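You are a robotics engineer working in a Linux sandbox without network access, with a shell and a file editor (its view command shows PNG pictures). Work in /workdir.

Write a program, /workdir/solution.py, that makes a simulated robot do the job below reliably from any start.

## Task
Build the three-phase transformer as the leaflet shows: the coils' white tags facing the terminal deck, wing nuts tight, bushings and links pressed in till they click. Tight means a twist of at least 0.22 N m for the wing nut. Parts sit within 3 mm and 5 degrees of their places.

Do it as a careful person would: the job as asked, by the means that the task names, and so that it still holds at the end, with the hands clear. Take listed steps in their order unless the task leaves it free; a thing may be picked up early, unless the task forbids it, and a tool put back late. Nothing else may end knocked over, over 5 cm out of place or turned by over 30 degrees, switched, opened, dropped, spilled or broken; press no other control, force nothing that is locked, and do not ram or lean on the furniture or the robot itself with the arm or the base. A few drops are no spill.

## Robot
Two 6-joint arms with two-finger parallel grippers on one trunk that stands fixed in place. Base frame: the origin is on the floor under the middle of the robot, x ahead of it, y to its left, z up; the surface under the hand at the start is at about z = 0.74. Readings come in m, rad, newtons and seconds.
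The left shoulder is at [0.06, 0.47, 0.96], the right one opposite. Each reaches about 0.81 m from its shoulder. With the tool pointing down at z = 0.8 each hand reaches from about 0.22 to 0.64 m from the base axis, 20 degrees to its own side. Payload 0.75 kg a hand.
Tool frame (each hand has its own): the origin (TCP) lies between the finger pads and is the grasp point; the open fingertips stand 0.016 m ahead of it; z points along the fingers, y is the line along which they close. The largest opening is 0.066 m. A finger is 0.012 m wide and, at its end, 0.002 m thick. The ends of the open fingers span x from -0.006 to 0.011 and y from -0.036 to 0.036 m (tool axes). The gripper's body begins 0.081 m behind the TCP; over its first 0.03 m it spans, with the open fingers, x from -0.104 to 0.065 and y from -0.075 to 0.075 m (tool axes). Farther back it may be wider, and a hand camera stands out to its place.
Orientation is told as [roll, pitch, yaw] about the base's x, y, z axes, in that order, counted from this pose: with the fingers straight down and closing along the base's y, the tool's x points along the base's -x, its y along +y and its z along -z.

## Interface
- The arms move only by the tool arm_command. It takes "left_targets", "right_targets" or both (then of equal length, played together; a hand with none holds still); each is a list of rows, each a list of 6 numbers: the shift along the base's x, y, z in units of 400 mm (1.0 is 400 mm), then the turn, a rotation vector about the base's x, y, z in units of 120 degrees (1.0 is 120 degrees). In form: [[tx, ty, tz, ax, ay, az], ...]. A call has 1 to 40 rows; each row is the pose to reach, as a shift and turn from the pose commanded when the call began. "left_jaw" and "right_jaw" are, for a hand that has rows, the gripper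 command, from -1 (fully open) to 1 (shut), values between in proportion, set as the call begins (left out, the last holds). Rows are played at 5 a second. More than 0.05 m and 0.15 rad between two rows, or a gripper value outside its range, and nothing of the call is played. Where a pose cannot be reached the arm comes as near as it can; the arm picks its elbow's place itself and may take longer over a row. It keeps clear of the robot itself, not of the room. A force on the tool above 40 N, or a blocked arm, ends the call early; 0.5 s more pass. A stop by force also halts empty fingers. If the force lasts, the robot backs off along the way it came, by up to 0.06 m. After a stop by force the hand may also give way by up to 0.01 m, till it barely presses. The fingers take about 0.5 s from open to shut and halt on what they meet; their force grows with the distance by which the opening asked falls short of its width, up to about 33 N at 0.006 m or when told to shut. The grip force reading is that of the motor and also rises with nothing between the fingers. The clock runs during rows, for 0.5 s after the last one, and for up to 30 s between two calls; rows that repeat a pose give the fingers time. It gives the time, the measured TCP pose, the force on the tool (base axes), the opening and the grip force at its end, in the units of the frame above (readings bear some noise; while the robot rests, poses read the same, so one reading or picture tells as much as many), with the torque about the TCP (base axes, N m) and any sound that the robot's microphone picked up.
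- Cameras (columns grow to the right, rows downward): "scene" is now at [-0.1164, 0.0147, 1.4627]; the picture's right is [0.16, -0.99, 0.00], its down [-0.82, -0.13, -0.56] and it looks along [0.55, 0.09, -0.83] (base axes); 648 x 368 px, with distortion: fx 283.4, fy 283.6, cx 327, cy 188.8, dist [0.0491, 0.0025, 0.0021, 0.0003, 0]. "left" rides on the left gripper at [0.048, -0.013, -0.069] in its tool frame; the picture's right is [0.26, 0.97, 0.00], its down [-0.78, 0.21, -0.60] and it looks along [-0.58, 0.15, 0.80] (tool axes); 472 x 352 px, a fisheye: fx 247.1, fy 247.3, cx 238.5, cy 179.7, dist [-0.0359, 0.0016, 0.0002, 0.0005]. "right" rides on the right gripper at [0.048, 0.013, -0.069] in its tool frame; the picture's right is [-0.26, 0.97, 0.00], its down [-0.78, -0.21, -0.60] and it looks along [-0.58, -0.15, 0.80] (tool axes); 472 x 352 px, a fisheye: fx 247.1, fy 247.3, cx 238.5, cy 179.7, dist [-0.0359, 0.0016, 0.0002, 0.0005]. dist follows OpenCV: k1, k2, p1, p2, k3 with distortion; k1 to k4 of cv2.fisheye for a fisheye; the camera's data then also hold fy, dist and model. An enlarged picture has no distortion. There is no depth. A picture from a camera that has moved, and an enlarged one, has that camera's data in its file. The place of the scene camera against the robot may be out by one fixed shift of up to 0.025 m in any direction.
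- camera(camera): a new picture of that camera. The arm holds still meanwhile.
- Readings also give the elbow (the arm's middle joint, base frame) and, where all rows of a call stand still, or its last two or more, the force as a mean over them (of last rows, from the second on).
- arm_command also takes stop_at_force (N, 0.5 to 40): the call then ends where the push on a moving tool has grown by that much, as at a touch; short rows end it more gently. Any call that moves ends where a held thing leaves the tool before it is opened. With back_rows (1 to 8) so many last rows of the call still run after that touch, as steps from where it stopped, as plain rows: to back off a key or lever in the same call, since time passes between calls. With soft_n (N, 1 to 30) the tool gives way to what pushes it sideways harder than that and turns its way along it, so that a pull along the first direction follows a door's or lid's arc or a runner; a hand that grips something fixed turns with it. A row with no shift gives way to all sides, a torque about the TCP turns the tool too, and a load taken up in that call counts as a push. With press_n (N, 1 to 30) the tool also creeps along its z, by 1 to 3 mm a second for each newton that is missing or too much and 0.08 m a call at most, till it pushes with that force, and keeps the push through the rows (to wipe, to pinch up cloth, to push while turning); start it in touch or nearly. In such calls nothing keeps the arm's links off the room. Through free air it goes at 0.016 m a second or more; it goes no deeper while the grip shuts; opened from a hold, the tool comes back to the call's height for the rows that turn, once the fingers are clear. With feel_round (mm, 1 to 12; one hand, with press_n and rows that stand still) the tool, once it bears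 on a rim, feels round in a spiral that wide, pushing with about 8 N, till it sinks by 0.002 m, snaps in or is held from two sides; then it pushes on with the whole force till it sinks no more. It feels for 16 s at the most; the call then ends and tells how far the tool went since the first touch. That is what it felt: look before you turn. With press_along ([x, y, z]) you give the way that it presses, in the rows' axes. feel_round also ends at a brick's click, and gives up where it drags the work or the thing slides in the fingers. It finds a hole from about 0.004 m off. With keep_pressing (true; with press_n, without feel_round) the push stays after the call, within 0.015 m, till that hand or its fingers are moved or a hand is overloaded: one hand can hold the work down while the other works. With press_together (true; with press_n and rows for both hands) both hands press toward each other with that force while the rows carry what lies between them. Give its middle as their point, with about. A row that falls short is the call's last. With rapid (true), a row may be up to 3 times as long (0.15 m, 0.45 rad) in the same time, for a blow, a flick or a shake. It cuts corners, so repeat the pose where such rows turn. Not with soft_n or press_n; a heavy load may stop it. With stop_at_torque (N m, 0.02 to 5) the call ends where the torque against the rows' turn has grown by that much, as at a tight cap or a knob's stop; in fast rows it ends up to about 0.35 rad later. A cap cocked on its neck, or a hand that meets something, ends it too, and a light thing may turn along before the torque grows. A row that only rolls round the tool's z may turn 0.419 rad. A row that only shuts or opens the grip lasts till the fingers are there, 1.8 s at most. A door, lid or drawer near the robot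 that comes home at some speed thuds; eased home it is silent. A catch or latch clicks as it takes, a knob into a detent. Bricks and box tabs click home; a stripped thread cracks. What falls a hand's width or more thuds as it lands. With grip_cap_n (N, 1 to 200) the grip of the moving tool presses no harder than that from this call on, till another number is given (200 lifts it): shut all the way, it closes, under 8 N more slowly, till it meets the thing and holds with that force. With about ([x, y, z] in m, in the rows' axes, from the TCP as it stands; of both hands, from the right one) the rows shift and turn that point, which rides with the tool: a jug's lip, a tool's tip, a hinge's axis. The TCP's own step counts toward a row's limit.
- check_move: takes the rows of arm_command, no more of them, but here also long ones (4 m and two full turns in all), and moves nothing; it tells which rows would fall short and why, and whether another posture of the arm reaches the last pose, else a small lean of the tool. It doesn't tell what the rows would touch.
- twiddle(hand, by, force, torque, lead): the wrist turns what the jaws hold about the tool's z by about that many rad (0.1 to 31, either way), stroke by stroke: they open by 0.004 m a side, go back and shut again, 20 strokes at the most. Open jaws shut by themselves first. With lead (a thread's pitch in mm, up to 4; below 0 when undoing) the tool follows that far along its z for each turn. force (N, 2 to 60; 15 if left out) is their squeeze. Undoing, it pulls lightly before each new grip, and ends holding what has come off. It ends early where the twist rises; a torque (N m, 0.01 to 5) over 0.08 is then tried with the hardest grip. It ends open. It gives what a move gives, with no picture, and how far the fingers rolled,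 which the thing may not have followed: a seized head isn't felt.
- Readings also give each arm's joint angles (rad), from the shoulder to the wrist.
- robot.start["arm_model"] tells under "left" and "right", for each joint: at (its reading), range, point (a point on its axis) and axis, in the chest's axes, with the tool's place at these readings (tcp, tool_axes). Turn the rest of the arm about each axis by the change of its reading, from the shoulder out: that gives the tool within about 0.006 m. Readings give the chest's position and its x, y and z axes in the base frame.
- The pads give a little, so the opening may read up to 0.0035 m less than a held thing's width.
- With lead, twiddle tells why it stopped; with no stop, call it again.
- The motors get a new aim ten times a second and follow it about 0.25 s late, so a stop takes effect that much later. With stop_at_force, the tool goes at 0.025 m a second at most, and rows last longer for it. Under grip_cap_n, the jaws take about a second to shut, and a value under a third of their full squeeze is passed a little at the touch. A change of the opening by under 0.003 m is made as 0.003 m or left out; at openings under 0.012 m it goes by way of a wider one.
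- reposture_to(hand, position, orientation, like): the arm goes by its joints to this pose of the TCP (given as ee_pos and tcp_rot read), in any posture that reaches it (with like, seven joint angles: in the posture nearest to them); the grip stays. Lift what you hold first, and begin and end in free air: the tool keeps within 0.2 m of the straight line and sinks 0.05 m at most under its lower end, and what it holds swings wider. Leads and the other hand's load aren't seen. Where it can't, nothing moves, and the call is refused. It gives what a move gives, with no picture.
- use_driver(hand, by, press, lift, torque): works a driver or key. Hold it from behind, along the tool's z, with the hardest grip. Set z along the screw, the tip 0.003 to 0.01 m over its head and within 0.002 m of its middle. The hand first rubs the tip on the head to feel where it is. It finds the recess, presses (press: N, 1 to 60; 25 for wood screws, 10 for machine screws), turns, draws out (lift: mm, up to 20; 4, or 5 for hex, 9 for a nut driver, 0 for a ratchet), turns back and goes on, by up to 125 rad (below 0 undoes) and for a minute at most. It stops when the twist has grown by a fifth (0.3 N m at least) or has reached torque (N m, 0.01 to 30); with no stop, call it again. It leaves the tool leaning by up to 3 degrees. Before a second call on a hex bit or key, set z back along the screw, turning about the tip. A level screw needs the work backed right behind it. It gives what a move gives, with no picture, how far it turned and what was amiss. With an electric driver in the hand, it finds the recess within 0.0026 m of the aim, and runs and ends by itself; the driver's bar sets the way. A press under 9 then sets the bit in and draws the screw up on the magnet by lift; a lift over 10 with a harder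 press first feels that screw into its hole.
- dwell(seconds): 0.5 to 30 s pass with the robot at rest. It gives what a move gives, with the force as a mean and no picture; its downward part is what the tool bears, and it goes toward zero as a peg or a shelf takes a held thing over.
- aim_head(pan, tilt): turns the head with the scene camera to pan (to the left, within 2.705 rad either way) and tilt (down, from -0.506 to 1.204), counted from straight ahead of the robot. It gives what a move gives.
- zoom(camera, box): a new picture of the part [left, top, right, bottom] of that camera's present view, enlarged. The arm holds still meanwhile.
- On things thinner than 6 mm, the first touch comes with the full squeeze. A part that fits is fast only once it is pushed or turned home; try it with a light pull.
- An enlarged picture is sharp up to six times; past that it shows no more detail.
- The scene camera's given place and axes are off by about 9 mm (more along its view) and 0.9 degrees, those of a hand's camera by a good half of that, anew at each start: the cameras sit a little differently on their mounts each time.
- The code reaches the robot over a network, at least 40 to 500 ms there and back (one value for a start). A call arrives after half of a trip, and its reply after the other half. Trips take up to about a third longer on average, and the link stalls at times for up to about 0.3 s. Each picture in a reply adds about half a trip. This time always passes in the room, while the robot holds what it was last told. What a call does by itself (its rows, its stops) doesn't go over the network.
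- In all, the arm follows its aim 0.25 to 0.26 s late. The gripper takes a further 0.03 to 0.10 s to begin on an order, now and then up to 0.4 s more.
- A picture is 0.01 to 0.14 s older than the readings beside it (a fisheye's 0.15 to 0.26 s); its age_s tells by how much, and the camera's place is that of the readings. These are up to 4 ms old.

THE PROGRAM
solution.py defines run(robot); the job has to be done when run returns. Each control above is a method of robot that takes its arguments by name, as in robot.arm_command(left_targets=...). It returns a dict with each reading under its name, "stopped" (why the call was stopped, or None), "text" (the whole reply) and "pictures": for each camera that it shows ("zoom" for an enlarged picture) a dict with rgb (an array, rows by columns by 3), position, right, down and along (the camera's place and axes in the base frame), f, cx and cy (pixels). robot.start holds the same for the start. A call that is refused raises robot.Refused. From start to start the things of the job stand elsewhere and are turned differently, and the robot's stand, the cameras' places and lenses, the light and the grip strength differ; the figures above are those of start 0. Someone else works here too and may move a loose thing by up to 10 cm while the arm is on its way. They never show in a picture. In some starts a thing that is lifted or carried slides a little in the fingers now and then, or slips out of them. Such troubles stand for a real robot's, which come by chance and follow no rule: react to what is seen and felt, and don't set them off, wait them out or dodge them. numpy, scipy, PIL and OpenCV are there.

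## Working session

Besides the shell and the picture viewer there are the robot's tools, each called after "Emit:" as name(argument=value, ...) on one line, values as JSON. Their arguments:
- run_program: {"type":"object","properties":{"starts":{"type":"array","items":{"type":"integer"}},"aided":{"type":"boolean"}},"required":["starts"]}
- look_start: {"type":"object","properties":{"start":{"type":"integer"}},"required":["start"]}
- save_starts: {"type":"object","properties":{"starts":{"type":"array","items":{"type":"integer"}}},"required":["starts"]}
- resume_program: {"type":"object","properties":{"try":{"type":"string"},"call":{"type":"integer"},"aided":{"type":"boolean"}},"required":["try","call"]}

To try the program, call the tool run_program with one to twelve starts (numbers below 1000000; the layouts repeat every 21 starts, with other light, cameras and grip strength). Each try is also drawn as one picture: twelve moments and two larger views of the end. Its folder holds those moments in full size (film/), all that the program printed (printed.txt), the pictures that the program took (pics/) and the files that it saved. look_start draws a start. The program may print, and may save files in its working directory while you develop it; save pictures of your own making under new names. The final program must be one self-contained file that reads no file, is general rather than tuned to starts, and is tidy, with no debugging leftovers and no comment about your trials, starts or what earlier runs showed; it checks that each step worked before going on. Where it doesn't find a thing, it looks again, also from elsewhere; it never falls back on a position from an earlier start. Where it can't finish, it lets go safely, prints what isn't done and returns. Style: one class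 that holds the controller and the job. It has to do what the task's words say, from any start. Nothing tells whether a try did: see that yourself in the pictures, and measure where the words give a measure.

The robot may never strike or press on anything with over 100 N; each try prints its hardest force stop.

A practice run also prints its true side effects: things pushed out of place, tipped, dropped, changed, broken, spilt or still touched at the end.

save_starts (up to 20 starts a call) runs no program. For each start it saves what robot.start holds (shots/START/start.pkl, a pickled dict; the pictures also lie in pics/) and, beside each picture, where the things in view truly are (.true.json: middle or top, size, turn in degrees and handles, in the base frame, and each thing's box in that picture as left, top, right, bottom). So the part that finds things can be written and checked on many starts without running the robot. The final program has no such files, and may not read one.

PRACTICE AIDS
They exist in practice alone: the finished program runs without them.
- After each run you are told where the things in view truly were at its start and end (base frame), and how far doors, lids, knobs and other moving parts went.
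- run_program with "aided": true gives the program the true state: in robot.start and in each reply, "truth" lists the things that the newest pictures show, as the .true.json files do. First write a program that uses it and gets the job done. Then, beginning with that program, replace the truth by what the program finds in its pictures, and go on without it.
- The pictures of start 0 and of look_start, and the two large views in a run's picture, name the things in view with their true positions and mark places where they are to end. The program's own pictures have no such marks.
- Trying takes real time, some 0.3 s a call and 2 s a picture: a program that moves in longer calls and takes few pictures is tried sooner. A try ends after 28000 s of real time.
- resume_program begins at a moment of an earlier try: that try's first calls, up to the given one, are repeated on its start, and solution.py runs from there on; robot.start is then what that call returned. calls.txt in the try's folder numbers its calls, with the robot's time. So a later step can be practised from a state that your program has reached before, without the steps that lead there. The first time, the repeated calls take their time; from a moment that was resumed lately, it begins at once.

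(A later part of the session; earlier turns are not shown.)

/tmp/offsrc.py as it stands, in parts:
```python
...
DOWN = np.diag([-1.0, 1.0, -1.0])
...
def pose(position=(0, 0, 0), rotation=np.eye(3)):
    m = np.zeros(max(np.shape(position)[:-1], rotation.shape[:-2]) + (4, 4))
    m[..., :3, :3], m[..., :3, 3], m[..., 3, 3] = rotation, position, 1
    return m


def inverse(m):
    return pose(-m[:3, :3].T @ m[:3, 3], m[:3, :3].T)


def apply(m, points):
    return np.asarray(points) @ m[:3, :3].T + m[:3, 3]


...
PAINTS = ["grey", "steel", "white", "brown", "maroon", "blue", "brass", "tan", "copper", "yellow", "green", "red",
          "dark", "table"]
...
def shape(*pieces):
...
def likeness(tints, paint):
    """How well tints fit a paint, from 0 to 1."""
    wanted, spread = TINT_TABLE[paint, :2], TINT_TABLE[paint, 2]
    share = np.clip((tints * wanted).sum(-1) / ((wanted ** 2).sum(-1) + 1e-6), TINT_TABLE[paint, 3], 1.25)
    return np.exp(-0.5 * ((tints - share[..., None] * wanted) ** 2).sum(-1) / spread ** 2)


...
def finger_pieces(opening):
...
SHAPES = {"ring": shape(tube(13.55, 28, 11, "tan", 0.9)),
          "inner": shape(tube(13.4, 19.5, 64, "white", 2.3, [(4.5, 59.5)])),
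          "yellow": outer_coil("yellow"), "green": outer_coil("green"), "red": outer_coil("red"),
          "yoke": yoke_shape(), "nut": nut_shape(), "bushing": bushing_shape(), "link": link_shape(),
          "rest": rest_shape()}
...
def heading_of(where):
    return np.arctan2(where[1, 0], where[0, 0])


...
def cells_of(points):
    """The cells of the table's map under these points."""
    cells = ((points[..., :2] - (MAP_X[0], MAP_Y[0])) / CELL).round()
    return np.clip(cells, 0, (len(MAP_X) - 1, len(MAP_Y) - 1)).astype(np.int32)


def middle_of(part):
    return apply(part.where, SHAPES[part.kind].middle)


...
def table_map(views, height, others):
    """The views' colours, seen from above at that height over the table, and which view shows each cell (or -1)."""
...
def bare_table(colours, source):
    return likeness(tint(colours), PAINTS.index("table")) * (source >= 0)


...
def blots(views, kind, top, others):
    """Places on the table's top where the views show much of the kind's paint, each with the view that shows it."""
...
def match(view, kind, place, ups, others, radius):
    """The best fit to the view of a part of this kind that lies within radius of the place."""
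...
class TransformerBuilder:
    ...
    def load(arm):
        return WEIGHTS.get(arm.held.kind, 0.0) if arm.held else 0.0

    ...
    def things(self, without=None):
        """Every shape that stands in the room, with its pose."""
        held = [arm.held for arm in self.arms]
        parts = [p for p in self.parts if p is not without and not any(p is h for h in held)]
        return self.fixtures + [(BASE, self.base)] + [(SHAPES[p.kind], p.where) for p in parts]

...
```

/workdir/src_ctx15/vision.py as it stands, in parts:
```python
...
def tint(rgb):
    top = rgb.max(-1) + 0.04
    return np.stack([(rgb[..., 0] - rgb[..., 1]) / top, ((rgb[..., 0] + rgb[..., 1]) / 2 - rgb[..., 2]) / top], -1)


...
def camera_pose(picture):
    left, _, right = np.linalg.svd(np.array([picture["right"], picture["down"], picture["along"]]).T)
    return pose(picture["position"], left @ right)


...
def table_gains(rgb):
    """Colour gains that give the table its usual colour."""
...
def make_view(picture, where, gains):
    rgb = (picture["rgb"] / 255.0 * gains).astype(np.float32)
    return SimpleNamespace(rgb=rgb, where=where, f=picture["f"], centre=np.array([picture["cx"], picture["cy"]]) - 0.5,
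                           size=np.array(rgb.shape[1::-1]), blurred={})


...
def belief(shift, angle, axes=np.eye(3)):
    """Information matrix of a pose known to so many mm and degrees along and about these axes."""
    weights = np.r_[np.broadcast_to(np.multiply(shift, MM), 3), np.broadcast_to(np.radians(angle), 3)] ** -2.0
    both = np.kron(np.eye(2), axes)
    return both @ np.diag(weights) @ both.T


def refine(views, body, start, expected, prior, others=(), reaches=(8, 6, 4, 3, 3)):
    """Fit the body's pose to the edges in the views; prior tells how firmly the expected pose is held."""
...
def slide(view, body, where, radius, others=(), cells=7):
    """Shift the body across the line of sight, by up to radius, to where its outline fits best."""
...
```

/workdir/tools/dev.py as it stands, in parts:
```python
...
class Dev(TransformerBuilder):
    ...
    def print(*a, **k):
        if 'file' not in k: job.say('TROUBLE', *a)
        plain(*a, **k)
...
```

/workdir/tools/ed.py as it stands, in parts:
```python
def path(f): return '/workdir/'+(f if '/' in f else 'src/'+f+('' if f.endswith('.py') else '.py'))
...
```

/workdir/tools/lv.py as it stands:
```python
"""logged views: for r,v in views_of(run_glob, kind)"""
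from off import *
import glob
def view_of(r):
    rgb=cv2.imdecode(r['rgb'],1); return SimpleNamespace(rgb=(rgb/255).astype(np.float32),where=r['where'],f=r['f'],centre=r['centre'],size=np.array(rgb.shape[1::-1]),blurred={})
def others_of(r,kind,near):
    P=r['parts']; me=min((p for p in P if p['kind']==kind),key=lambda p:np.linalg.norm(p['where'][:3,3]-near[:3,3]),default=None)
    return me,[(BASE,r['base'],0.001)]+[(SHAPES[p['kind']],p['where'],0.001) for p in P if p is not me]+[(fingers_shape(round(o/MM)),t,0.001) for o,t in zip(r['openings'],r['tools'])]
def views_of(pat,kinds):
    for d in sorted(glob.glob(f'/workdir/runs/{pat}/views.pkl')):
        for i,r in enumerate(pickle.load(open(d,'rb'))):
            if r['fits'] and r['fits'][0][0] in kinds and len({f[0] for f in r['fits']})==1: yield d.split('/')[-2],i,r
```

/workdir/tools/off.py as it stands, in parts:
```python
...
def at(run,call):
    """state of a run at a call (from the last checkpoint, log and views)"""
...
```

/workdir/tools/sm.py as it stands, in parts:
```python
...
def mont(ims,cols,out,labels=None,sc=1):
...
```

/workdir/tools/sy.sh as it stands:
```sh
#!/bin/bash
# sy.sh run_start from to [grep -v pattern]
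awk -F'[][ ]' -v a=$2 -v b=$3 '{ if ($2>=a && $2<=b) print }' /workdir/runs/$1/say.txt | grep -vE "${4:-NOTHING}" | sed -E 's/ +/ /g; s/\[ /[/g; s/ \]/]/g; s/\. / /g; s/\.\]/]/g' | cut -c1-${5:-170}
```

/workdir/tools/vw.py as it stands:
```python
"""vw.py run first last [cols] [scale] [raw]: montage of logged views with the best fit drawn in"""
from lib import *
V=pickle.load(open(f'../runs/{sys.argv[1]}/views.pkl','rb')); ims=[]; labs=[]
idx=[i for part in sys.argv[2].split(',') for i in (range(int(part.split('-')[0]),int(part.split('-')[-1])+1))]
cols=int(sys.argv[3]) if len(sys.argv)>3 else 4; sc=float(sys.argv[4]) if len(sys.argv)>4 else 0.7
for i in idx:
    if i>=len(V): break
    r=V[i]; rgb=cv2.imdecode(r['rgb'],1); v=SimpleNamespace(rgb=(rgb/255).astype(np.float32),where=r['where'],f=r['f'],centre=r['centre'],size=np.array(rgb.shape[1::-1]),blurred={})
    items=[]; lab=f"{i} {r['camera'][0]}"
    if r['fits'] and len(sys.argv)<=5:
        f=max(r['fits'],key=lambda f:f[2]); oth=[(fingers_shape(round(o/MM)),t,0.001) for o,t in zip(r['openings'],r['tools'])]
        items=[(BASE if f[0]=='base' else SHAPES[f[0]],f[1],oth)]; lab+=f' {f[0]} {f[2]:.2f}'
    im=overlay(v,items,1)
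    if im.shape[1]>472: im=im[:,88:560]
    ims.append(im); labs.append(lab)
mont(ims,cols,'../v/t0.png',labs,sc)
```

```bash
cd /workdir
python tools/rep.py 038 95 | cut -c1-190 | head -120
```

```text
038_start95 Snut v [72:the force on the tool passed its limit at 40 N (] [130:the arm was blocked; ] 
  <216 v80 SURVEY missing ['nut']> 
  <216 v80 TROUBLE nut: the part is not where it was thought to be> 
  <234 v90 SURVEY missing ['nut']> 
  <237 v91 SEARCH 1 missing []> Snut 
  <258 v103 SURVEY missing ['nut']> 
  <258 v103 TROUBLE nut: the part is not where it was thought to be> 
  <276 v113 SURVEY missing ['nut']> 
  <279 v114 SEARCH 1 missing []> Snut rin ok rin ok v 
  <410 v157 TROUBLE look round ring> rin 
  <415 v159 TROUBLE look round ring> 
  <416 v160 TROUBLE ring: the part is not where it was thought to be> 
  <420 v161 INSPECT ring False 0.11 [0. 0. 0.] [0. 0. 0.] []> rin 
  <431 v170 TROUBLE look round ring> 
  <432 v171 TROUBLE ring: the part is not where it was thought to be> 
  <436 v172 INSPECT ring False 0.11 [0. 0. 0.] [0. 0. 0.] []> rin 
  <447 v181 TROUBLE look round ring> 
  <448 v182 TROUBLE ring: the part is not where it was thought to be> 
  <452 v183 INSPECT ring False 0.11 [0. 0. 0.] [0. 0. 0.] []> 
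  <460 v191 SURVEY missing ['ring']> 
  <493 v201 SEARCH 10 missing ['ring']> 
  <502 v209 SURVEY missing ['ring']> 
  <522 v215 SEARCH 6 missing []> rin rin 
  <528 v217 TROUBLE look round ring> 
  <529 v218 TROUBLE ring: the part is not where it was thought to be> 
  <533 v219 INSPECT ring False 0.12 [0. 0. 0.] [0. 0. 0.] []> 
  <541 v227 SURVEY missing ['ring']> 
  <561 v233 SEARCH 6 missing []> 
  <561 v233 GAVE UP ring dev: enough tries> inn ok inn ok inn 
  <644 v255 INSPECT inner False 0.42 [0. 0. 0.] [0. 0. 0.] []> 
  <644 v255 TROUBLE inner: the part does not sit right> 
  <645 v256 INSPECT inner False 0.44 [0. 0. 0.] [0. 0. 0.] []> 
  <653 v264 SURVEY missing ['inner', 'ring']> 
  <686 v274 SEARCH 10 missing ['inner']> 
  <695 v282 SURVEY missing ['inner', 'ring']> 
  <728 v292 SEARCH 10 missing ['inner']> 
  <728 v292 TROUBLE inner: no part is within reach> 
  <732 v293 INSPECT inner False 0.43 [0. 0. 0.] [0. 0. 0.] []> 
  <740 v301 SURVEY missing ['inner', 'ring']> 
  <773 v311 SEARCH 10 missing ['ring']> Sinn Sinn Rinn 
  <783 v314 TROUBLE look round inner> 
  <784 v315 TROUBLE inner: the part is not where it was thought to be> 
  <788 v316 INSPECT inner False 0.41 [0. 0. 0.] [0. 0. 0.] []> 
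  <796 v324 SURVEY missing ['inner', 'ring']> 
  <829 v334 SEARCH 10 missing ['inner', 'ring']> 
  <838 v342 SURVEY missing ['inner', 'ring']> 
  <871 v352 SEARCH 10 missing ['inner', 'ring']> 
  <871 v352 TROUBLE inner: no part is within reach> 
  <875 v353 INSPECT inner False 0.42 [0. 0. 0.] [0. 0. 0.] []> 
  <883 v361 SURVEY missing ['inner', 'ring']> 
  <916 v371 SEARCH 10 missing ['inner']> 
  <916 v371 GAVE UP inner dev: enough tries> gre 
  <952 v381 TROUBLE green: the hand did not rise> 
  <952 v381 TROUBLE lower> 
  <959 v382 INSPECT green False 0.76 [0.2 0.6 0.2] [ 0.2  0.2 10.5] []> 
  <967 v390 SURVEY missing ['inner', 'ring']> 
  <1000 v400 SEARCH 10 missing ['inner', 'ring']> gre [1009:the force on the tool passed its limit at 48 N (] 
  <1014 v404 INSPECT green False 0.77 [-0.2 -1.1 -0.5] [ -0.    0.2 -29.6] []> 
  <1014 v404 TROUBLE green: the part does not sit right> 
  <1015 v405 INSPECT green False 0.77 [-0.2 -1.1 -0.5] [ -0.1   0.2 -29.7] []> 
  <1023 v413 SURVEY missing ['inner', 'ring']> 
  <1056 v423 SEARCH 10 missing ['inner', 'ring']> gre 
  <1066 v426 TROUBLE green: the hand did not rise> 
  <1070 v428 TROUBLE look round green> 
  <1081 v437 SURVEY missing ['inner', 'ring']> 
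  <1114 v447 SEARCH 10 missing ['inner', 'ring']> 
  <1114 v447 TROUBLE green: no part is within reach> 
  <1125 v455 SURVEY missing ['inner', 'ring']> 
  <1158 v465 SEARCH 10 missing ['ring']> 
  <1158 v465 GAVE UP green dev: enough tries> v yel ok v red 
  <1237 v489 INSPECT red False 0.5 [ 0.3 -1.2 -1.5] [179.7   8.4   0.6] []> 
  <1237 v489 TROUBLE red: the part does not sit right> 
  <1238 v490 INSPECT red False 0.49 [ 0.3 -1.2 -1.5] [179.7   8.4   0.6] []> 
  <1246 v498 SURVEY missing ['inner', 'ring']> 
  <1279 v508 SEARCH 10 missing ['inner']> 
  <1279 v508 TROUBLE red: no part is within reach> 
  <1283 v509 INSPECT red False 0.5 [ 0.3 -1.2 -1.5] [179.6   8.4   0.3] []> 
  <1291 v517 SURVEY missing ['inner', 'ring']> 
  <1324 v527 SEARCH 10 missing ['inner']> 
  <1324 v527 TROUBLE red: no part is within reach> 
  <1328 v528 INSPECT red False 0.5 [ 0.3 -1.2 -1.4] [179.7   8.5   0.3] []> 
  <1336 v536 SURVEY missing ['inner', 'ring']> 
  <1369 v546 SEARCH 10 missing ['inner']> 
  <1369 v546 TROUBLE red: no part is within reach> 
  <1373 v547 INSPECT red False 0.49 [ 0.3 -1.1 -1.4] [179.6   8.4   0.5] []> 
  <1381 v555 SURVEY missing ['inner', 'ring']> 
  <1414 v565 SEARCH 10 missing ['ring']> 
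  <1414 v565 GAVE UP red dev: enough tries> ok 
  <1416 v566 TROUBLE yoke: no part is within reach> 
  <1424 v574 SURVEY missing ['inner', 'ring']> 
  <1457 v584 SEARCH 10 missing ['inner']> 
  <1457 v584 TROUBLE yoke: no part is within reach> 
  <1468 v592 SURVEY missing ['inner', 'ring']> 
  <1501 v602 SEARCH 10 missing ['inner', 'ring']> 
  <1501 v602 TROUBLE yoke: no part is within reach> 
  <1512 v610 SURVEY missing ['inner', 'ring']> 
  <1545 v620 SEARCH 10 missing []> 
  <1545 v620 TROUBLE yoke: no part is within reach> 
  <1556 v628 SURVEY missing ['inner']> 
  <1589 v638 SEARCH 10 missing ['inner']> 
  <1589 v638 GAVE UP yoke dev: enough tries> bus ok bus ok bus ok v lin ok v lin ok ok ok ok ok ok ok 
  <1794 v688 TROUBLE Not done: ring, inner, green, red, yoke, nut, nut> | 4175s real 4950
```

```bash
cd /workdir && cat runs/038_start56/say.txt | cut -c1-200 | head -30; cut -c1-200 runs/038_start56/calls.txt | head -30; ls runs/038_start56/pics
```

```text
[17 v0 25s] TROUBLE Stopped: the base was not found
[17 v0 25s] TROUBLE Not done: ring, ring, ring, inner, inner, inner, green, yellow, red, yoke, nut, nut, bushing, bushing, bushing, link, link
[17 v0 25s] real 27
1 8.3 s arm_command
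2 12.8 s arm_command
3 13.9 s aim_head
4 14.0 s camera
5 14.2 s zoom
6 16.2 s arm_command
7 17.4 s arm_command
8 17.5 s zoom
9 18.6 s dwell
10 19.6 s arm_command
11 20.6 s arm_command
12 20.7 s zoom
13 21.8 s dwell
14 22.9 s arm_command
15 24.1 s arm_command
16 24.1 s zoom
17 25.3 s dwell
000_left.json
000_left.png
000_right.json
000_right.png
000_scene.json
000_scene.png
006_scene.json
006_scene.png
007_zoom.json
007_zoom.png
010_zoom.json
010_zoom.png
015_zoom.json
015_zoom.png
019_zoom.json
019_zoom.png
```

```bash
cd /workdir/tools && python - <<'E'
from sm import mont
import cv2
d='/workdir/runs/038_start56/pics/'
ims=[cv2.imread(d+f)[...,::-1] for f in ('000_left.png','010_zoom.png','015_zoom.png','019_zoom.png')]
import numpy as np
mont([np.ascontiguousarray(i) for i in ims],2,'../v/t0.png',['start','a','b','c'],1.0)
E
sed -n 1,123p ../src/vision.py
```

```text
# ---------------------------------------------------------------- matching shapes to pictures

TABLE_COLOUR = np.array([0.72, 0.88, 1.10])
# For each paint: its tint, how far that scatters, and the share of it that gloss may leave.
TINTS = {"grey": (-0.01, -0.09, 0.1, 0.3), "steel": (0.0, -0.04, 0.12, 0.3), "white": (0.02, 0.02, 0.1, 0.0),
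         "brown": (0.37, 0.3, 0.12, 0.55), "maroon": (0.63, 0.31, 0.15, 0.55), "blue": (-0.26, -0.57, 0.09, 0.8),
         "brass": (0.21, 0.5, 0.12, 0.55), "tan": (0.15, 0.33, 0.09, 0.6), "copper": (0.48, 0.5, 0.12, 0.55),
         "yellow": (0.2, 0.66, 0.12, 0.55), "green": (-0.64, 0.06, 0.14, 0.55), "red": (0.71, 0.31, 0.13, 0.55),
         "dark": (0.04, 0.02, 0.14, 0.55), "table": (-0.13, -0.25, 0.05, 0.75)}
TINT_TABLE = np.array([TINTS[p] for p in PAINTS], np.float32)


def tint(rgb):
    top = rgb.max(-1) + 0.04
    return np.stack([(rgb[..., 0] - rgb[..., 1]) / top, ((rgb[..., 0] + rgb[..., 1]) / 2 - rgb[..., 2]) / top], -1)


def likeness(tints, paint):
    """How well tints fit a paint, from 0 to 1."""
    wanted, spread = TINT_TABLE[paint, :2], TINT_TABLE[paint, 2]
    share = np.clip((tints * wanted).sum(-1) / ((wanted ** 2).sum(-1) + 1e-6), TINT_TABLE[paint, 3], 1.25)
    return np.exp(-0.5 * ((tints - share[..., None] * wanted) ** 2).sum(-1) / spread ** 2)


def camera_pose(picture):
    left, _, right = np.linalg.svd(np.array([picture["right"], picture["down"], picture["along"]]).T)
    return pose(picture["position"], left @ right)


def frame_box(lens, where, points):
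    """The box round these points in the whole picture of a camera with this lens and pose."""
    local = apply(inverse(where), points)
    local[:, 2] = np.maximum(local[:, 2], 0.2 * np.linalg.norm(local, axis=1))
    matrix = np.array([[lens["f"], 0, lens["cx"]], [0, lens["fy"], lens["cy"]], [0, 0, 1]])
    mapping = cv2.fisheye.projectPoints if lens["model"] == "fisheye" else cv2.projectPoints
    pixels = mapping(local[None], np.zeros(3), np.zeros(3), matrix, np.array(lens["dist"], float))[0].reshape(-1, 2)
    size = np.array(lens["rgb"].shape[1::-1])
    return np.r_[np.clip(pixels.min(0), 0, size - 40), np.clip(pixels.max(0), 40, size)]


def table_gains(rgb):
    """Colour gains that give the table its usual colour."""
    pixels = rgb.reshape(-1, 3) + 1.0
    red, green, blue = pixels.T
    table = pixels[(blue > red * 1.1) & (blue < red * 2.1) & (green > red * 1.02) & (green < blue)]
    if len(table) < 500:
        return np.ones(3)
    gains = TABLE_COLOUR / np.median(table / table.mean(1, keepdims=True), 0)
    return gains / gains.mean()


def make_view(picture, where, gains):
    rgb = (picture["rgb"] / 255.0 * gains).astype(np.float32)
    return SimpleNamespace(rgb=rgb, where=where, f=picture["f"], centre=np.array([picture["cx"], picture["cy"]]) - 0.5,
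                           size=np.array(rgb.shape[1::-1]), blurred={})


def smoothed(view, sigma):
    if sigma not in view.blurred:
        view.blurred[sigma] = cv2.GaussianBlur(view.rgb, (0, 0), sigma)
    return view.blurred[sigma]


def project(view, points):
    local = apply(inverse(view.where), points)
    depth = np.maximum(local[..., 2:], 1e-3)
    return local[..., :2] / depth * view.f + view.centre, depth[..., 0]


def sample(image, pixels):
    return cv2.remap(image, np.ascontiguousarray(pixels, np.float32), None, cv2.INTER_LINEAR,
                     borderMode=cv2.BORDER_REPLICATE)


def outline(view, body, where, others=(), most=500):
    """The body's edge points that this view shows, with their normals in the picture, pointing off the paint."""
    rows, eye = body.edges, apply(inverse(where), view.where[:3, 3])
    sight = unit(eye - rows[:, :3])
    first, second = (sight * rows[:, 6:9]).sum(1), (sight * rows[:, 9:12]).sum(1)
    crease = (rows[:, 17] > 0) & (np.minimum(first, second) > 0.08)
    index = np.nonzero(((first > 0) != (second > 0)) | crease)[0]
    points = apply(where, rows[index, :3])
    pixels, depth = project(view, points)
    inside = (depth > 0.015) & (pixels > 3).all(1) & (pixels < view.size - 4).all(1)
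    index, points = index[inside], points[inside]
    for blocker, place, grow in [(body, where, -0.0002)] + list(others):
        free = ~hidden(view.where[:3, 3], points, blocker, place, grow)
        index, points = index[free], points[free]
    if len(index) > most:
        index = index[np.linspace(0, len(index) - 1, most).astype(int)]
    rows, crease, front = rows[index], crease[index], first[index] > 0
    pixels, _ = project(view, apply(where, rows[:, :3]))
    along = unit(project(view, apply(where, rows[:, :3] + 1e-4 * rows[:, 3:6]))[0] - pixels)
    normals = np.column_stack([along[:, 1], -along[:, 0]])
    away = np.where(crease[:, None], -rows[:, 12:15], rows[:, 6:9] + rows[:, 9:12])
    normals *= np.sign(((project(view, apply(where, rows[:, :3] + 1e-4 * away))[0] - pixels) * normals).sum(1))[:, None]
    return SimpleNamespace(index=index, points=rows[:, :3], pixels=pixels, normals=normals, crease=crease,
                           paint=np.where(front, rows[:, 15], rows[:, 16]).astype(int))


def edge_strength(inner, outer, paint, crease):
    contrast = np.linalg.norm(inner - outer, axis=-1) / (inner.max(-1) + outer.max(-1) + 0.15)
    own = likeness(tint(inner), paint)
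    other = np.where(crease, 1, 1 - 0.6 * likeness(tint(outer), paint))
    return contrast / (contrast + 0.12) * (0.1 + 0.9 * own) * other


def find_edges(view, seen, reach):
    """For each outline point: how far along its normal the best edge lies, and how clear that is."""
    steps = np.arange(-reach - 3, reach + 4)
    along = np.column_stack([-seen.normals[:, 1], seen.normals[:, 0]])
    line = seen.pixels[:, None] + steps[:, None] * seen.normals[:, None]
    colours = sum(sample(smoothed(view, 0.7), line + k * along[:, None]) for k in (-1.0, 0.0, 1.0)) / 3
    slope = np.linalg.norm(colours[:, 2:] - colours[:, :-2], axis=2)[:, 1:-1]
    before, here, after = slope[:, :-2], slope[:, 1:-1], slope[:, 2:]
    strength = edge_strength(colours[:, 1:-5], colours[:, 5:-1], seen.paint[:, None], seen.crease[:, None])
    strength = strength * ((here >= before) & (here > after))
    shift = steps[3:-3] + 0.5 * (before - after) / np.minimum(before - 2 * here + after, -1e-6)
    best = np.argmax(strength * np.exp(-0.5 * (steps[3:-3] / (0.6 * reach)) ** 2), axis=1)
    row = np.arange(len(best))
    return np.where(strength[row, best] > 0, shift[row, best], reach), strength[row, best]
```

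View /workdir/v/t0.png

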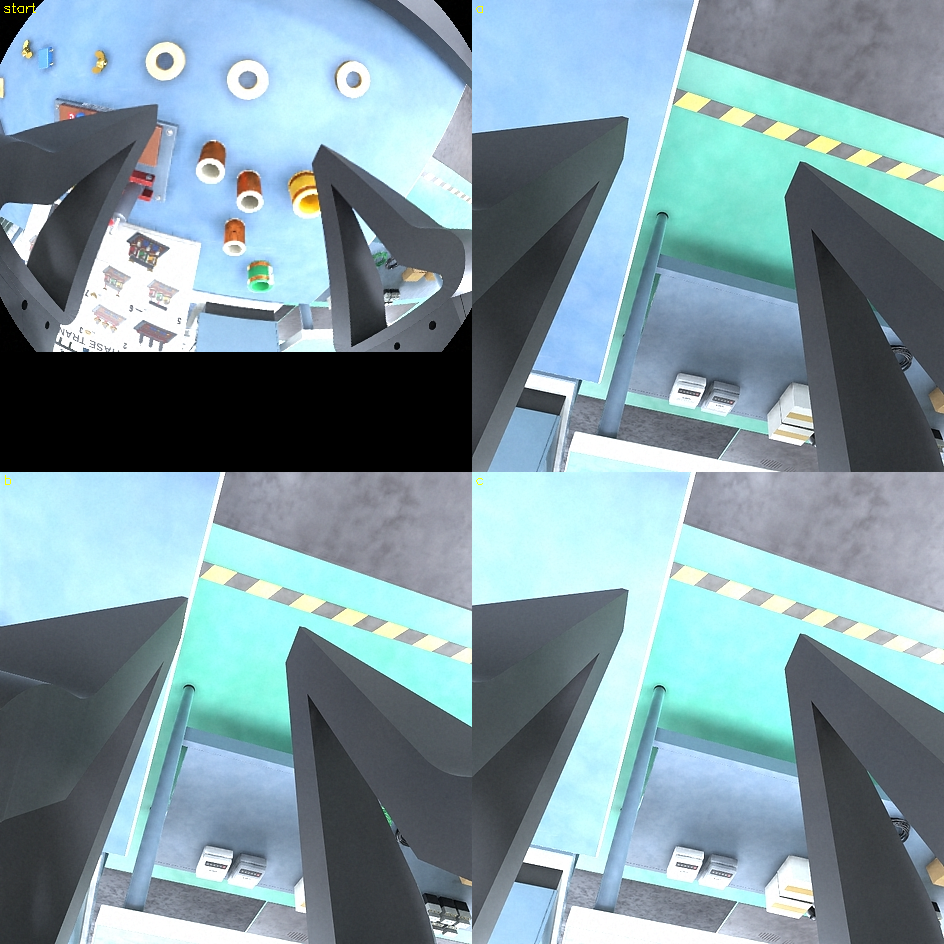

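```bash
cd /workdir/tools && cat > s10.py <<'E'
from off import *
import glob,json
from PIL import Image
L=pickle.load(open('/workdir/runs/038_start56/log.pkl','rb'))
d='/workdir/runs/038_start56/pics/'
def pic(n):
    j=json.load(open(d+n+'.json')); j['rgb']=np.array(Image.open(d+n+'.png').convert('RGB')); return j
st=pic('000_left'); g=table_gains(st['rgb']); print('gains',g,'clipped',(st['rgb']>=254).mean((0,1)))
for n,c in (('010_zoom',8),('015_zoom',12),('019_zoom',16)):
    p=pic(n); r=L[c]['reply']; tool=pose(r['left_ee_pos'],Rotation.from_euler('xyz',r['left_tcp_rot']).as_matrix()@DOWN); mount=inverse(tool)@camera_pose(p)
    for gg in (g,np.ones(3)):
        view,fingers=make_view(p,mount,gg),shape(*finger_pieces(r['left_width']))
        starts=[slide(view,fingers,pose(depth*mount[:3,2]),0.014)[0] for depth in np.arange(-4,5)*0.004]
        f=max((refine([view],fingers,s,pose(),belief(5,0.5),(),(14,10,6,4,3,3)) for s in starts),key=lambda f:f.score)
        print(n,round(f.score,2),f.count,(f.where[:3,3]*1000).round(1),'finger tint',tint(view.rgb[250,400]),view.rgb[250,400])
# gains and clipping over all runs
rows=[]
for dd in sorted(glob.glob('/workdir/runs/0[23]*_start*/')):
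    k=int(dd.split('start')[-1][:-1])
    if k in [r[0] for r in rows] or not os.path.exists(dd+'pics/000_left.png'): continue
    row=[k]
    for cam in ('left','right','scene'):
        a=np.array(Image.open(dd+f'pics/000_{cam}.png').convert('RGB')); row+=[table_gains(a).round(2),round((a[...,2]>=254).mean(),2)]
    rows.append(row)
for r in sorted(rows,key=lambda r:-max(r[2],r[4],r[6]))[:12]: print(*r)
E
python s10.py; sed -n 124,190p ../src/vision.py
```

```text
gains [0.949 0.974 1.077] clipped [0.074 0.121 0.361]
010_zoom 0.48 112 [ 5.2 -0.9 -0. ] finger tint [-0.06  -0.189] [0.242 0.264 0.321]
010_zoom 0.81 112 [ 5.2 -1.  -0.1] finger tint [-0.046 -0.104] [0.255 0.271 0.298]
015_zoom 0.45 112 [ 4.2 -0.2  2.7] finger tint [-0.089 -0.175] [0.298 0.336 0.393]
015_zoom 0.7 112 [ 4.4 -0.2  2.5] finger tint [-0.078 -0.087] [0.314 0.345 0.365]
019_zoom 0.48 112 [ 5.1 -1.2 -0.3] finger tint [-0.054 -0.193] [0.294 0.317 0.388]
019_zoom 0.79 112 [ 5.1 -1.2 -0.3] finger tint [-0.039 -0.108] [0.31  0.325 0.361]
56 [0.95 0.97 1.08] 0.36 [0.99 0.98 1.03] 0.06 [0.86 1.   1.15] 0.04
39 [0.96 0.98 1.06] 0.01 [0.99 0.98 1.03] 0.11 [0.93 0.98 1.08] 0.03
74 [1.02 0.99 1.  ] 0.07 [1.01 0.99 1.01] 0.0 [0.98 0.99 1.02] 0.0
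1 [1.01 0.99 1.  ] 0.0 [0.98 0.99 1.03] 0.06 [0.98 0.99 1.03] 0.0
27 [0.97 0.99 1.04] 0.0 [1.   0.98 1.02] 0.06 [0.98 0.97 1.05] 0.0
10 [0.99 0.99 1.02] 0.06 [0.97 0.99 1.04] 0.01 [0.99 0.99 1.02] 0.01
15 [0.97 0.98 1.05] 0.0 [0.97 0.97 1.06] 0.06 [0.96 0.98 1.06] 0.0
9 [1.03 0.99 0.98] 0.0 [1.01 0.99 1.  ] 0.05 [0.99 0.99 1.01] 0.0
19 [0.98 0.98 1.04] 0.05 [1.   0.98 1.03] 0.0 [0.99 0.98 1.03] 0.04
32 [0.93 0.98 1.09] 0.0 [0.92 0.98 1.1 ] 0.01 [0.94 0.98 1.08] 0.05
53 [0.97 0.99 1.04] 0.05 [0.93 0.98 1.09] 0.02 [0.95 0.98 1.07] 0.01
103 [0.93 0.97 1.1 ] 0.0 [0.91 0.98 1.11] 0.02 [0.92 0.98 1.1 ] 0.05
def nudged(where, step, pivot):
    """The pose shifted by step[:3] and turned by step[3:] about the pivot."""
    rotation = turn(step[3:])
    return pose(pivot + step[:3] + rotation @ (where[:3, 3] - pivot), rotation @ where[:3, :3])


def offset(where, origin, pivot):
    """The step that nudges origin to where."""
    return np.r_[apply(where @ inverse(origin), pivot) - pivot, turn_of(where[:3, :3] @ origin[:3, :3].T)]


def belief(shift, angle, axes=np.eye(3)):
    """Information matrix of a pose known to so many mm and degrees along and about these axes."""
    weights = np.r_[np.broadcast_to(np.multiply(shift, MM), 3), np.broadcast_to(np.radians(angle), 3)] ** -2.0
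    both = np.kron(np.eye(2), axes)
    return both @ np.diag(weights) @ both.T


def refine(views, body, start, expected, prior, others=(), reaches=(8, 6, 4, 3, 3)):
    """Fit the body's pose to the edges in the views; prior tells how firmly the expected pose is held."""
    where, pivot = start, apply(expected, body.middle)
    result = SimpleNamespace(where=start, score=0.0, count=0, support=0.0, information=prior)
    for reach in reaches:
        slopes, misses, strengths = [], [], []
        for view in views:
            seen = outline(view, body, where, others)
            if len(seen.index) == 0:
                continue
            miss, strength = find_edges(view, seen, reach)
            points = apply(where, seen.points)
            depth = project(view, points)[1]
            across = np.column_stack([seen.normals * view.f, -(seen.normals * (seen.pixels - view.centre)).sum(1)])
            push = across @ view.where[:3, :3].T / depth[:, None]
            slopes.append(np.column_stack([push, np.cross(points - pivot, push)]))
            misses.append(miss)
            strengths.append(strength)
        if sum(map(len, misses)) < 8:
            return result
        slope, miss, strength = np.vstack(slopes), np.concatenate(misses), np.concatenate(strengths)
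        strayed, step = offset(where, expected, pivot), np.zeros(6)
        for scale in (0.7 * reach, 0.4 * reach, 0.25 * reach):
            weight = np.minimum(strength / 0.4, 1) ** 2 / (1 + ((miss - slope @ step) / scale) ** 2) ** 2 * 0.5
            information = slope.T @ (slope * weight[:, None]) + prior
            step = np.linalg.solve(information, slope.T @ (weight * miss) - prior @ strayed)
        where = nudged(where, step, pivot)
        agree = np.minimum(strength / 0.4, 1) * np.exp(-0.5 * ((miss - slope @ step) / 1.2) ** 2)
        result = SimpleNamespace(where=where, score=agree.mean(), count=len(agree), support=agree.sum(),
                                 information=information)
    return result


def slide(view, body, where, radius, others=(), cells=7):
    """Shift the body across the line of sight, by up to radius, to where its outline fits best."""
    seen = outline(view, body, where, others, most=150)
    if len(seen.index) < 8:
        return where, 0.0
    depth = np.median(project(view, apply(where, seen.points))[1])
    cell = max(1.0, round(radius * view.f / depth / cells))
    grid = np.array(list(product(np.arange(-cells, cells + 1) * cell, repeat=2)))
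    image = smoothed(view, min(0.5 * cell + 0.3, 3.3))
    spots, side = seen.pixels[:, None] + grid, (0.6 * cell + 1) * seen.normals[:, None]
    strength = edge_strength(sample(image, spots - side), sample(image, spots + side), seen.paint[:, None],
                             seen.crease[:, None]).mean(0)
    best = np.argmax(strength * (1 - 0.05 * (grid ** 2).sum(1) / (cells * cell) ** 2))
    return pose(view.where[:3, :2] @ grid[best] * depth / view.f) @ where, strength[best]
```

```bash
cd /workdir/tools && cat sq.sh; grep -n "MOVE\|RAKE\|TROUBLE\|SURVEY\|SEARCH\|part ring\|INSPECT" ../runs/038_start95/say.txt | cut -c1-170 | head -62
```

```text
#!/bin/bash
# compact one-paragraph log: sq.sh run from to [grep -v pattern]
/workdir/tools/sy.sh $1 $2 $3 "${4:-NOTHING}" 130 | sed -E 's/^\[([0-9]+) (v[0-9]+) [0-9]+s\] (MOVE|INSPECT|TROUBLE)/\n[\1 \2] \3/; s/^\[[0-9]+ (v[0-9]+) [0-9]+s\] (part|load|seat|nut)/\1 \2/; s/^\[[0-9]+ v[0-9]+ [0-9]+s\] //; s/glide True err/g/; s/robot: arm_command//; s/ w ([0-9.]+)$/ w\1/' | awk '/^\[/{printf "\n"} NF{printf "%s; ", $0}' | fold -w 1200; echo
1:[58 v25 112s] SURVEY missing []
2:[58 v25 112s] MOVE nut left slide rake 4.7 [623.  45. 748.] h-54t40F [ -1. 126.   0.] w24
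3:[58 v25 112s] MOVE bushing right relay 9.2 [ 497. -428.  753.] h-4t6 h-90t5 [ 300. -193.  753.] w26 a0 M7.6/12.2
25:[88 v35 201s]   RAKE nut 4.7 [619.  49. 748.] h-55t39F h-114t32F [ -1. 120.   0.]
33:[95 v37 232s]   RAKE nut 4.6 [621.  48. 748.] h-55t41F h-109t38F [ -1. 120.   0.]
51:[113 v44 272s]   RAKE nut 4.6 [620.  48. 748.] h-64t48F h-105t48F [ -1. 120.   0.]
76:[134 v49 322s]   RAKE nut 4.1 [620.  70. 748.] h-67t39F h-114t42F [ -1. 108.   0.]
93:[157 v58 368s]   RAKE nut 4.3 [621.  76. 748.] h-70t42F h-114t44F [ -1. 102.   0.]
114:[182 v67 420s]   RAKE nut 6.0 [622.  77. 748.] h-47t35F h-107t23F [-0. 42.  0.]
131:[195 v70 466s]   RAKE nut 4.3 [622.  77. 748.] h-53t33F h-123t30F [ -1. 102.   0.]
147:[216 v80 520s] SURVEY missing ['nut']
148:[216 v80 520s] TROUBLE nut: the part is not where it was thought to be
156:[234 v90 547s] SURVEY missing ['nut']
157:[237 v91 562s] SEARCH 1 missing []
158:[237 v91 562s] MOVE nut left slide rake 4.1 [624.  74. 748.] h-57t36F [ -1. 102.   0.] w24
166:[258 v103 631s] SURVEY missing ['nut']
167:[258 v103 631s] TROUBLE nut: the part is not where it was thought to be
175:[276 v113 658s] SURVEY missing ['nut']
176:[279 v114 673s] SEARCH 1 missing []
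177:[279 v114 673s] MOVE nut left slide rake 4.0 [621.  74. 748.] h-59t33F [ -1. 102.   0.] w24
186:[293 v119 736s]   RAKE nut 4.1 [623.  75. 748.] h-58t37F h-114t39F [ -1. 102.   0.]
207:[318 v128 786s]   RAKE nut 4.5 [620. 131. 748.] h-77t36F h-15t13 [-1. 48.  0.]
231:[348 v139 848s] MOVE ring left seat d15 L0 3.9 [274. 190. 746.] h-150t45 h1t45 [572.  28. 789.] w56 a0 M7.1/12.2
232:[352 v140 870s]    part ring 0.94/88 [-3.4 -0.4 -0.9] [-0.4 -0.1  0. ]
234:[354 v141 872s]    part ring 0.94/82 [-0.2 -0.3 -0. ] [-0.1 -0.   0. ]
246:[371 v145 908s] INSPECT ring True 0.88 [ 0.1 -0.3  0.3] [-0.1  0.2  0. ] []
247:[371 v145 908s] MOVE ring left seat d0 L0 2.6 [702. 361. 746.] h30t35 h-74t35 [571.  96. 774.] w56 a0 M10.5/12.2
248:[374 v146 916s]    part ring 0.97/94 [-3.8  1.6 -4.1] [-0.4  0.9  0. ]
250:[376 v147 918s]    part ring 0.96/91 [-0.1 -0.3 -0.1] [0. 0. 0.]
265:[394 v152 950s] INSPECT ring True 0.86 [ 0.1 -0.2  0.1] [-0.   0.2  0. ] []
266:[394 v152 950s] MOVE ring left relay 5.3 [541. 216. 746.] h-91t46 h-90t45 [ 320. -180.  740.] w56 a0 M9.2/12.2
267:[397 v153 957s]    part ring 0.95/89 [-3.6 -0.3 -2.9] [ 0.4 -0.8  0. ]
269:[399 v154 959s]    part ring 0.92/83 [-0.1  0.1  0.2] [ 0. -0.  0.]
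278:[410 v157 978s]    part ring 0.27/81 [ 1.7 -4.2  3. ] [-1.8 -0.4 -0. ]
279:[410 v157 978s] TROUBLE look round ring
280:[411 v158 978s] MOVE ring right seat d0 L0 2.7 [ 336. -357.  746.] h-75t45 h76t45 [573. -40. 774.] w56 a0 M6.2/12.2
281:[415 v159 994s]    part ring 0.02/87 [-5.  -0.3  0.1] [-0.   0.1  0. ]
282:[415 v159 994s] TROUBLE look round ring
283:[416 v160 994s] TROUBLE ring: the part is not where it was thought to be
285:[420 v161 1002s] INSPECT ring False 0.11 [0. 0. 0.] [0. 0. 0.] []
286:[428 v169 1002s] SURVEY missing []
287:[428 v169 1002s] MOVE ring right seat d0 L0 2.7 [ 329. -186.  746.] h165t54 h76t55 [573. -40. 774.] w56 a0 M8.5/12.2
288:[431 v170 1013s]    part ring 0.14/79 [ 0.5 -4.4 -0.5] [-0.3  0.2 -0. ]
289:[431 v170 1013s] TROUBLE look round ring
290:[432 v171 1013s] TROUBLE ring: the part is not where it was thought to be
292:[436 v172 1024s] INSPECT ring False 0.11 [0. 0. 0.] [0. 0. 0.] []
293:[444 v180 1024s] SURVEY missing []
294:[444 v180 1024s] MOVE ring right seat d0 L0 2.7 [ 329. -186.  746.] h-179t34 h76t35 [573. -40. 774.] w56 a0 M8.2/12.2
295:[447 v181 1034s]    part ring 0.15/93 [-4.  -2.   0.3] [-0.3  0.1 -0. ]
296:[447 v181 1034s] TROUBLE look round ring
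297:[448 v182 1034s] TROUBLE ring: the part is not where it was thought to be
299:[452 v183 1045s] INSPECT ring False 0.11 [0. 0. 0.] [0. 0. 0.] []
300:[460 v191 1045s] SURVEY missing ['ring']
301:[493 v201 1142s] SEARCH 10 missing ['ring']
302:[502 v209 1145s] SURVEY missing ['ring']
303:[522 v215 1207s] SEARCH 6 missing []
304:[522 v215 1207s] MOVE ring right seat d15 L0 3.4 [ 324. -170.  746.] h-135t35F h61t35F [573. -40. 789.] w56 a0 M8.9/12.2
305:[525 v216 1212s]    part ring 0.45/111 [  0.  -13.4   6.4] [-3.6  1.  -0. ]
306:[525 v216 1212s] MOVE ring right seat d0 L0 2.7 [ 324. -183.  752.] h123t42F h76t45F [573. -40. 774.] w56 a0 M7.0/12.2
307:[528 v217 1219s]    part ring 0.29/105 [1.8 0.  1.6] [-1.  0.  0.]
308:[528 v217 1219s] TROUBLE look round ring
309:[529 v218 1219s] TROUBLE ring: the part is not where it was thought to be
```

View /workdir/runs/038_start95/film.png

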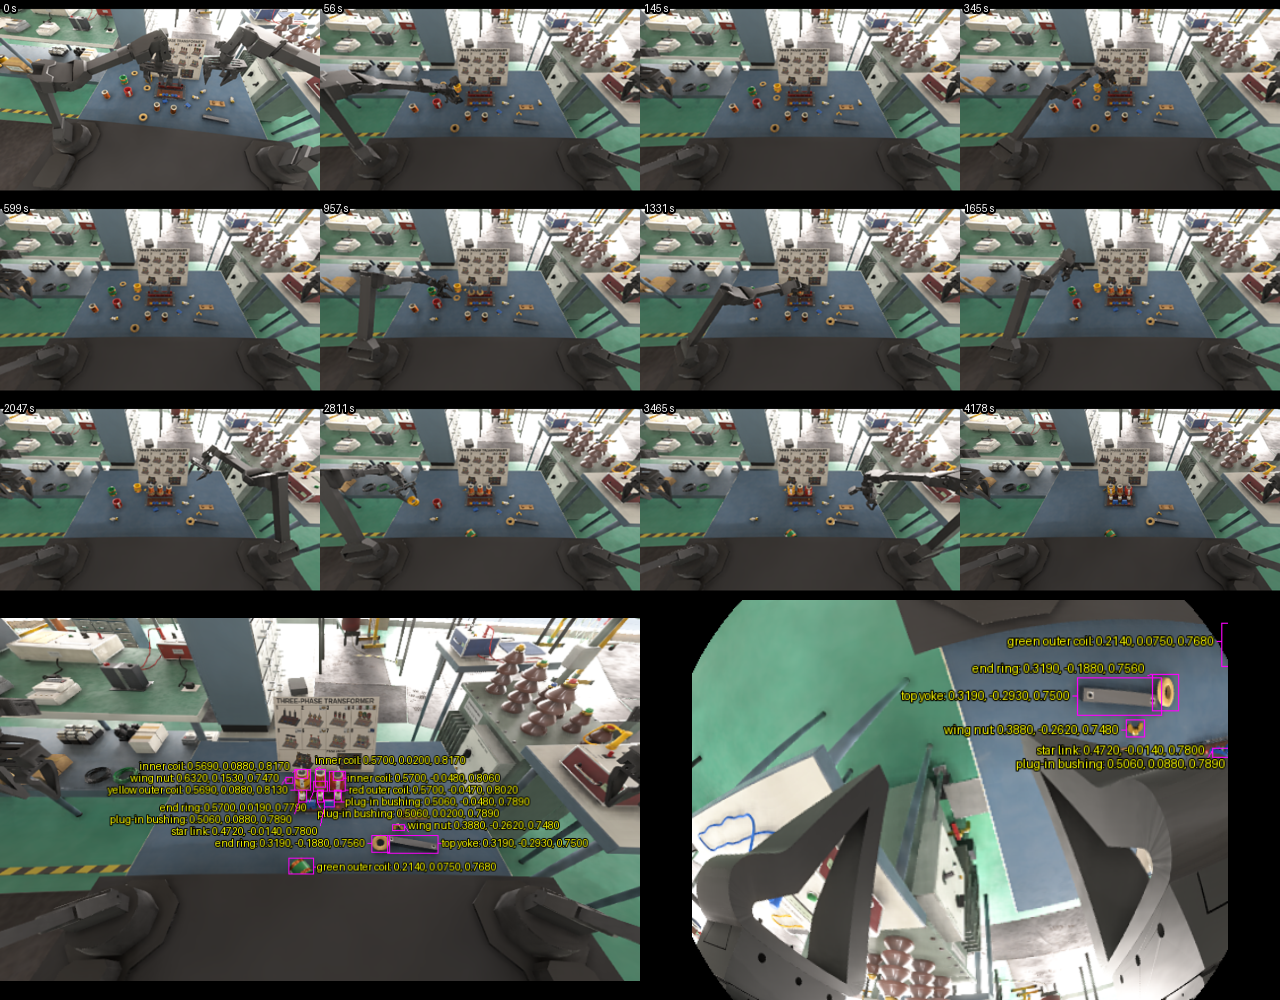

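```bash
cd /workdir/tools && cat > s11.py <<'E'
from lv import *
V=pickle.load(open('/workdir/runs/038_start95/views.pkl','rb')); last=None
for i,r in enumerate(V[:175]):
    y=[(apply(p['where'],SHAPES['yoke'].middle)*1000).round().tolist()+[round(np.degrees(heading_of(p['where']))),round(p['where'][2,2],2)] for p in r['parts'] if p['kind']=='yoke']
    if y!=last: print(i,r['n'],y)
    last=y
E
python s11.py; ./sq.sh 038_start95 394 411 | cut -c1-1200; python vw.py 038_start95 155-157 3 0.8
```

```text
0 5 []
26 61 [[915.0, 510.0, 751.0, 91, np.float64(1.0)]]

[394 v152] INSPECT ring True 0.86 [0.1 -0.2 0.1] [-0 0.2 0] []; 
[394 v152] MOVE ring left relay 5.3 [541 216 746] h-91t46 h-90t45 [320 -180 740] w56 a0 M9.2/12.2; v153 part ring 0.95/89 [-3.6 -0.3 -2.9] [0.4 -0.8 0]; g [0.7 1.3 0.8] [-7 -4 -0] F [-5 1 2] w65.9; v154 part ring 0.92/83 [-0.1 0.1 0.2] [0 -0 0]; g [-0.7 -0.8 -0.7] [-1 4 -0] F [-4 1 2] w65.9; shut w 54.4 g 33.3 T [0.04 -0.02 0.02]; g [2.7 -0.5 1] [7 -4 6] F [5 -1 -3] w54.4; v155 load True 0.86 4 [0.9 -0 -0.7] [0.1 -0 -0.1]; v156 load True 0.84 4 [-0 0 0] [0 0 -0.1]; g [0.2 -4 9.8] [-13 -7 2] F [-3 6 8] w54.4; g [1.3 -3.4 11.4] [-20 -4 3] F [-2 7 15] w54.4; g [-2.7 5.4 -11.1] [19 11 -5] F [3 -3 -3] w65.9; v157 part ring 0.27/81 [1.7 -4.2 3] [-1.8 -0.4 -0]; 
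[410 v157] TROUBLE look round ring; 
[411 v158] MOVE ring right seat d0 L0 2.7 [336 -357 746] h-75t45 h76t45 [573 -40 774] w56 a0 M6.2/12.2; 
```

View /workdir/v/t0.png

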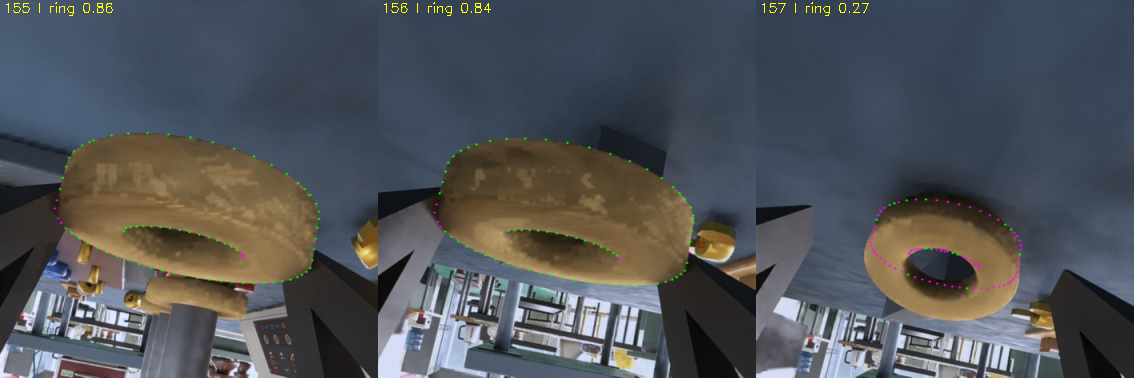

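```bash
cd /workdir/tools && cat > s12.py <<'E'
from lv import *
d='/workdir/runs/038_start95/'; V=pickle.load(open(d+'views.pkl','rb'))
views=[view_of(r) for r in V[18:26]]; print([v['camera'] for v in V[17:27]])
s=at('038_start95',58); top=s.top; s.parts=[p for p in s.parts if p.kind!='yoke']
others=[(b,w,0.001) for b,w in s.things()[len(s.fixtures):]]+[(*f,0.0) for f in s.fixtures]
for rank,(place,view) in enumerate(blots(views,'yoke',top,others)[:13]):
    f=match(view,'yoke',place,[Z],others,0.04); g=match(view,'yoke',middle_of(f),[Z],others,0.04); h=match(view,'yoke',middle_of(g),[Z],others,0.012)
    print(rank,(place*1000).round(),*[f'{(middle_of(x)*1000).round()[:2]} {np.degrees(heading_of(x.where)):.0f} {x.merit:.2f} {x.score:.2f} {x.count} |' for x in (f,g,h)])
col,src=table_map(views,0.012,others); light=col.max(-1); bare=bare_table(col,src)
alike=likeness(tint(col),PAINTS.index('grey'))*(src>=0)*top
shade=light/(cv2.blur(bare*light,(61,61))/(cv2.blur(bare,(61,61))+1e-4)+1e-4)
g=lambda a:np.ascontiguousarray(np.repeat((np.clip(a,0,1)*255).astype(np.uint8)[...,None],3,-1))
c=np.ascontiguousarray((np.clip(col*1.6,0,1)*255).astype(np.uint8)); cv2.drawContours(c,cv2.findContours(top,cv2.RETR_EXTERNAL,cv2.CHAIN_APPROX_SIMPLE)[0],-1,(255,0,0),1)
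mont([c,g(bare),g(alike),g(alike*np.clip((1.1-shade)*5,0,1))],2,'../v/t0.png',['col','bare','grey','grey*shade'],0.85)
i,j=cells_of(np.array([0.318,-0.285,0])); print(col[i,j],tint(col[i,j]),shade[i,j],col[i+25,j],tint(col[i+25,j]))
E
python s12.py
```

```text
['scene', 'scene', 'scene', 'scene', 'scene', 'scene', 'scene', 'scene', 'scene', 'right']
0 [ 644. -564.] [ 621. -579.] 1 0.33 0.34 259 | [ 622. -579.] 1 0.33 0.34 259 | [ 621. -579.] 1 0.33 0.34 259 |
1 [670. 180.] [688. 143.] 83 0.24 0.28 177 | [695. 123.] 111 0.23 0.31 125 | [680. 127.] 91 0.25 0.29 177 |
2 [898. 490.] [915. 510.] 91 0.70 0.72 144 | [915. 510.] 91 0.69 0.72 144 | [915. 510.] 92 0.64 0.66 144 |
3 [898. 526.] [916. 514.] 88 0.64 0.66 144 | [915. 510.] 91 0.69 0.72 144 | [915. 510.] 91 0.69 0.72 144 |
4 [898. 322.] [921. 313.] 90 0.66 0.71 67 | [921. 306.] 91 0.65 0.70 63 | [921. 298.] 90 0.65 0.71 58 |
5 [ 522. -566.] [ 576. -580.] 0 0.32 0.33 259 | [ 576. -580.] 0 0.32 0.32 259 | [ 576. -580.] 0 0.32 0.32 259 |
6 [ 776. -564.] [ 804. -611.] 146 0.40 0.41 198 | [ 804. -611.] 146 0.39 0.40 198 | [ 799. -607.] 146 0.41 0.42 198 |
7 [898. 386.] [916. 384.] 91 0.74 0.77 129 | [916. 371.] 91 0.80 0.84 116 | [918. 366.] 91 0.64 0.66 112 |
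8 [898. 438.] [916. 456.] 90 0.59 0.61 150 | [919. 456.] 91 0.62 0.64 136 | [915. 454.] 91 0.64 0.67 144 |
9 [ 220. -550.] [ 204. -548.] 91 0.40 0.61 99 | [ 205. -586.] 90 0.43 0.66 99 | [ 205. -586.] 90 0.43 0.66 99 |
10 [ 884. -562.] [ 856. -577.] 0 0.36 0.36 198 | [ 846. -611.] 144 0.33 0.34 181 | [ 854. -608.] 157 0.28 0.29 204 |
11 [898. 602.] [975. 613.] 25 0.50 0.55 46 | [974. 622.] 32 0.53 0.60 41 | [978. 624.] 32 0.55 0.63 33 |
12 [ 682. -198.] [ 702. -165.] 92 0.27 0.29 211 | [ 702. -124.] 90 0.47 0.56 159 | [ 702. -124.] 90 0.47 0.56 159 |
[0.445 0.456 0.498] [-0.02  -0.087] 1.4125192 [0.314 0.375 0.473] [-0.119 -0.251]
```

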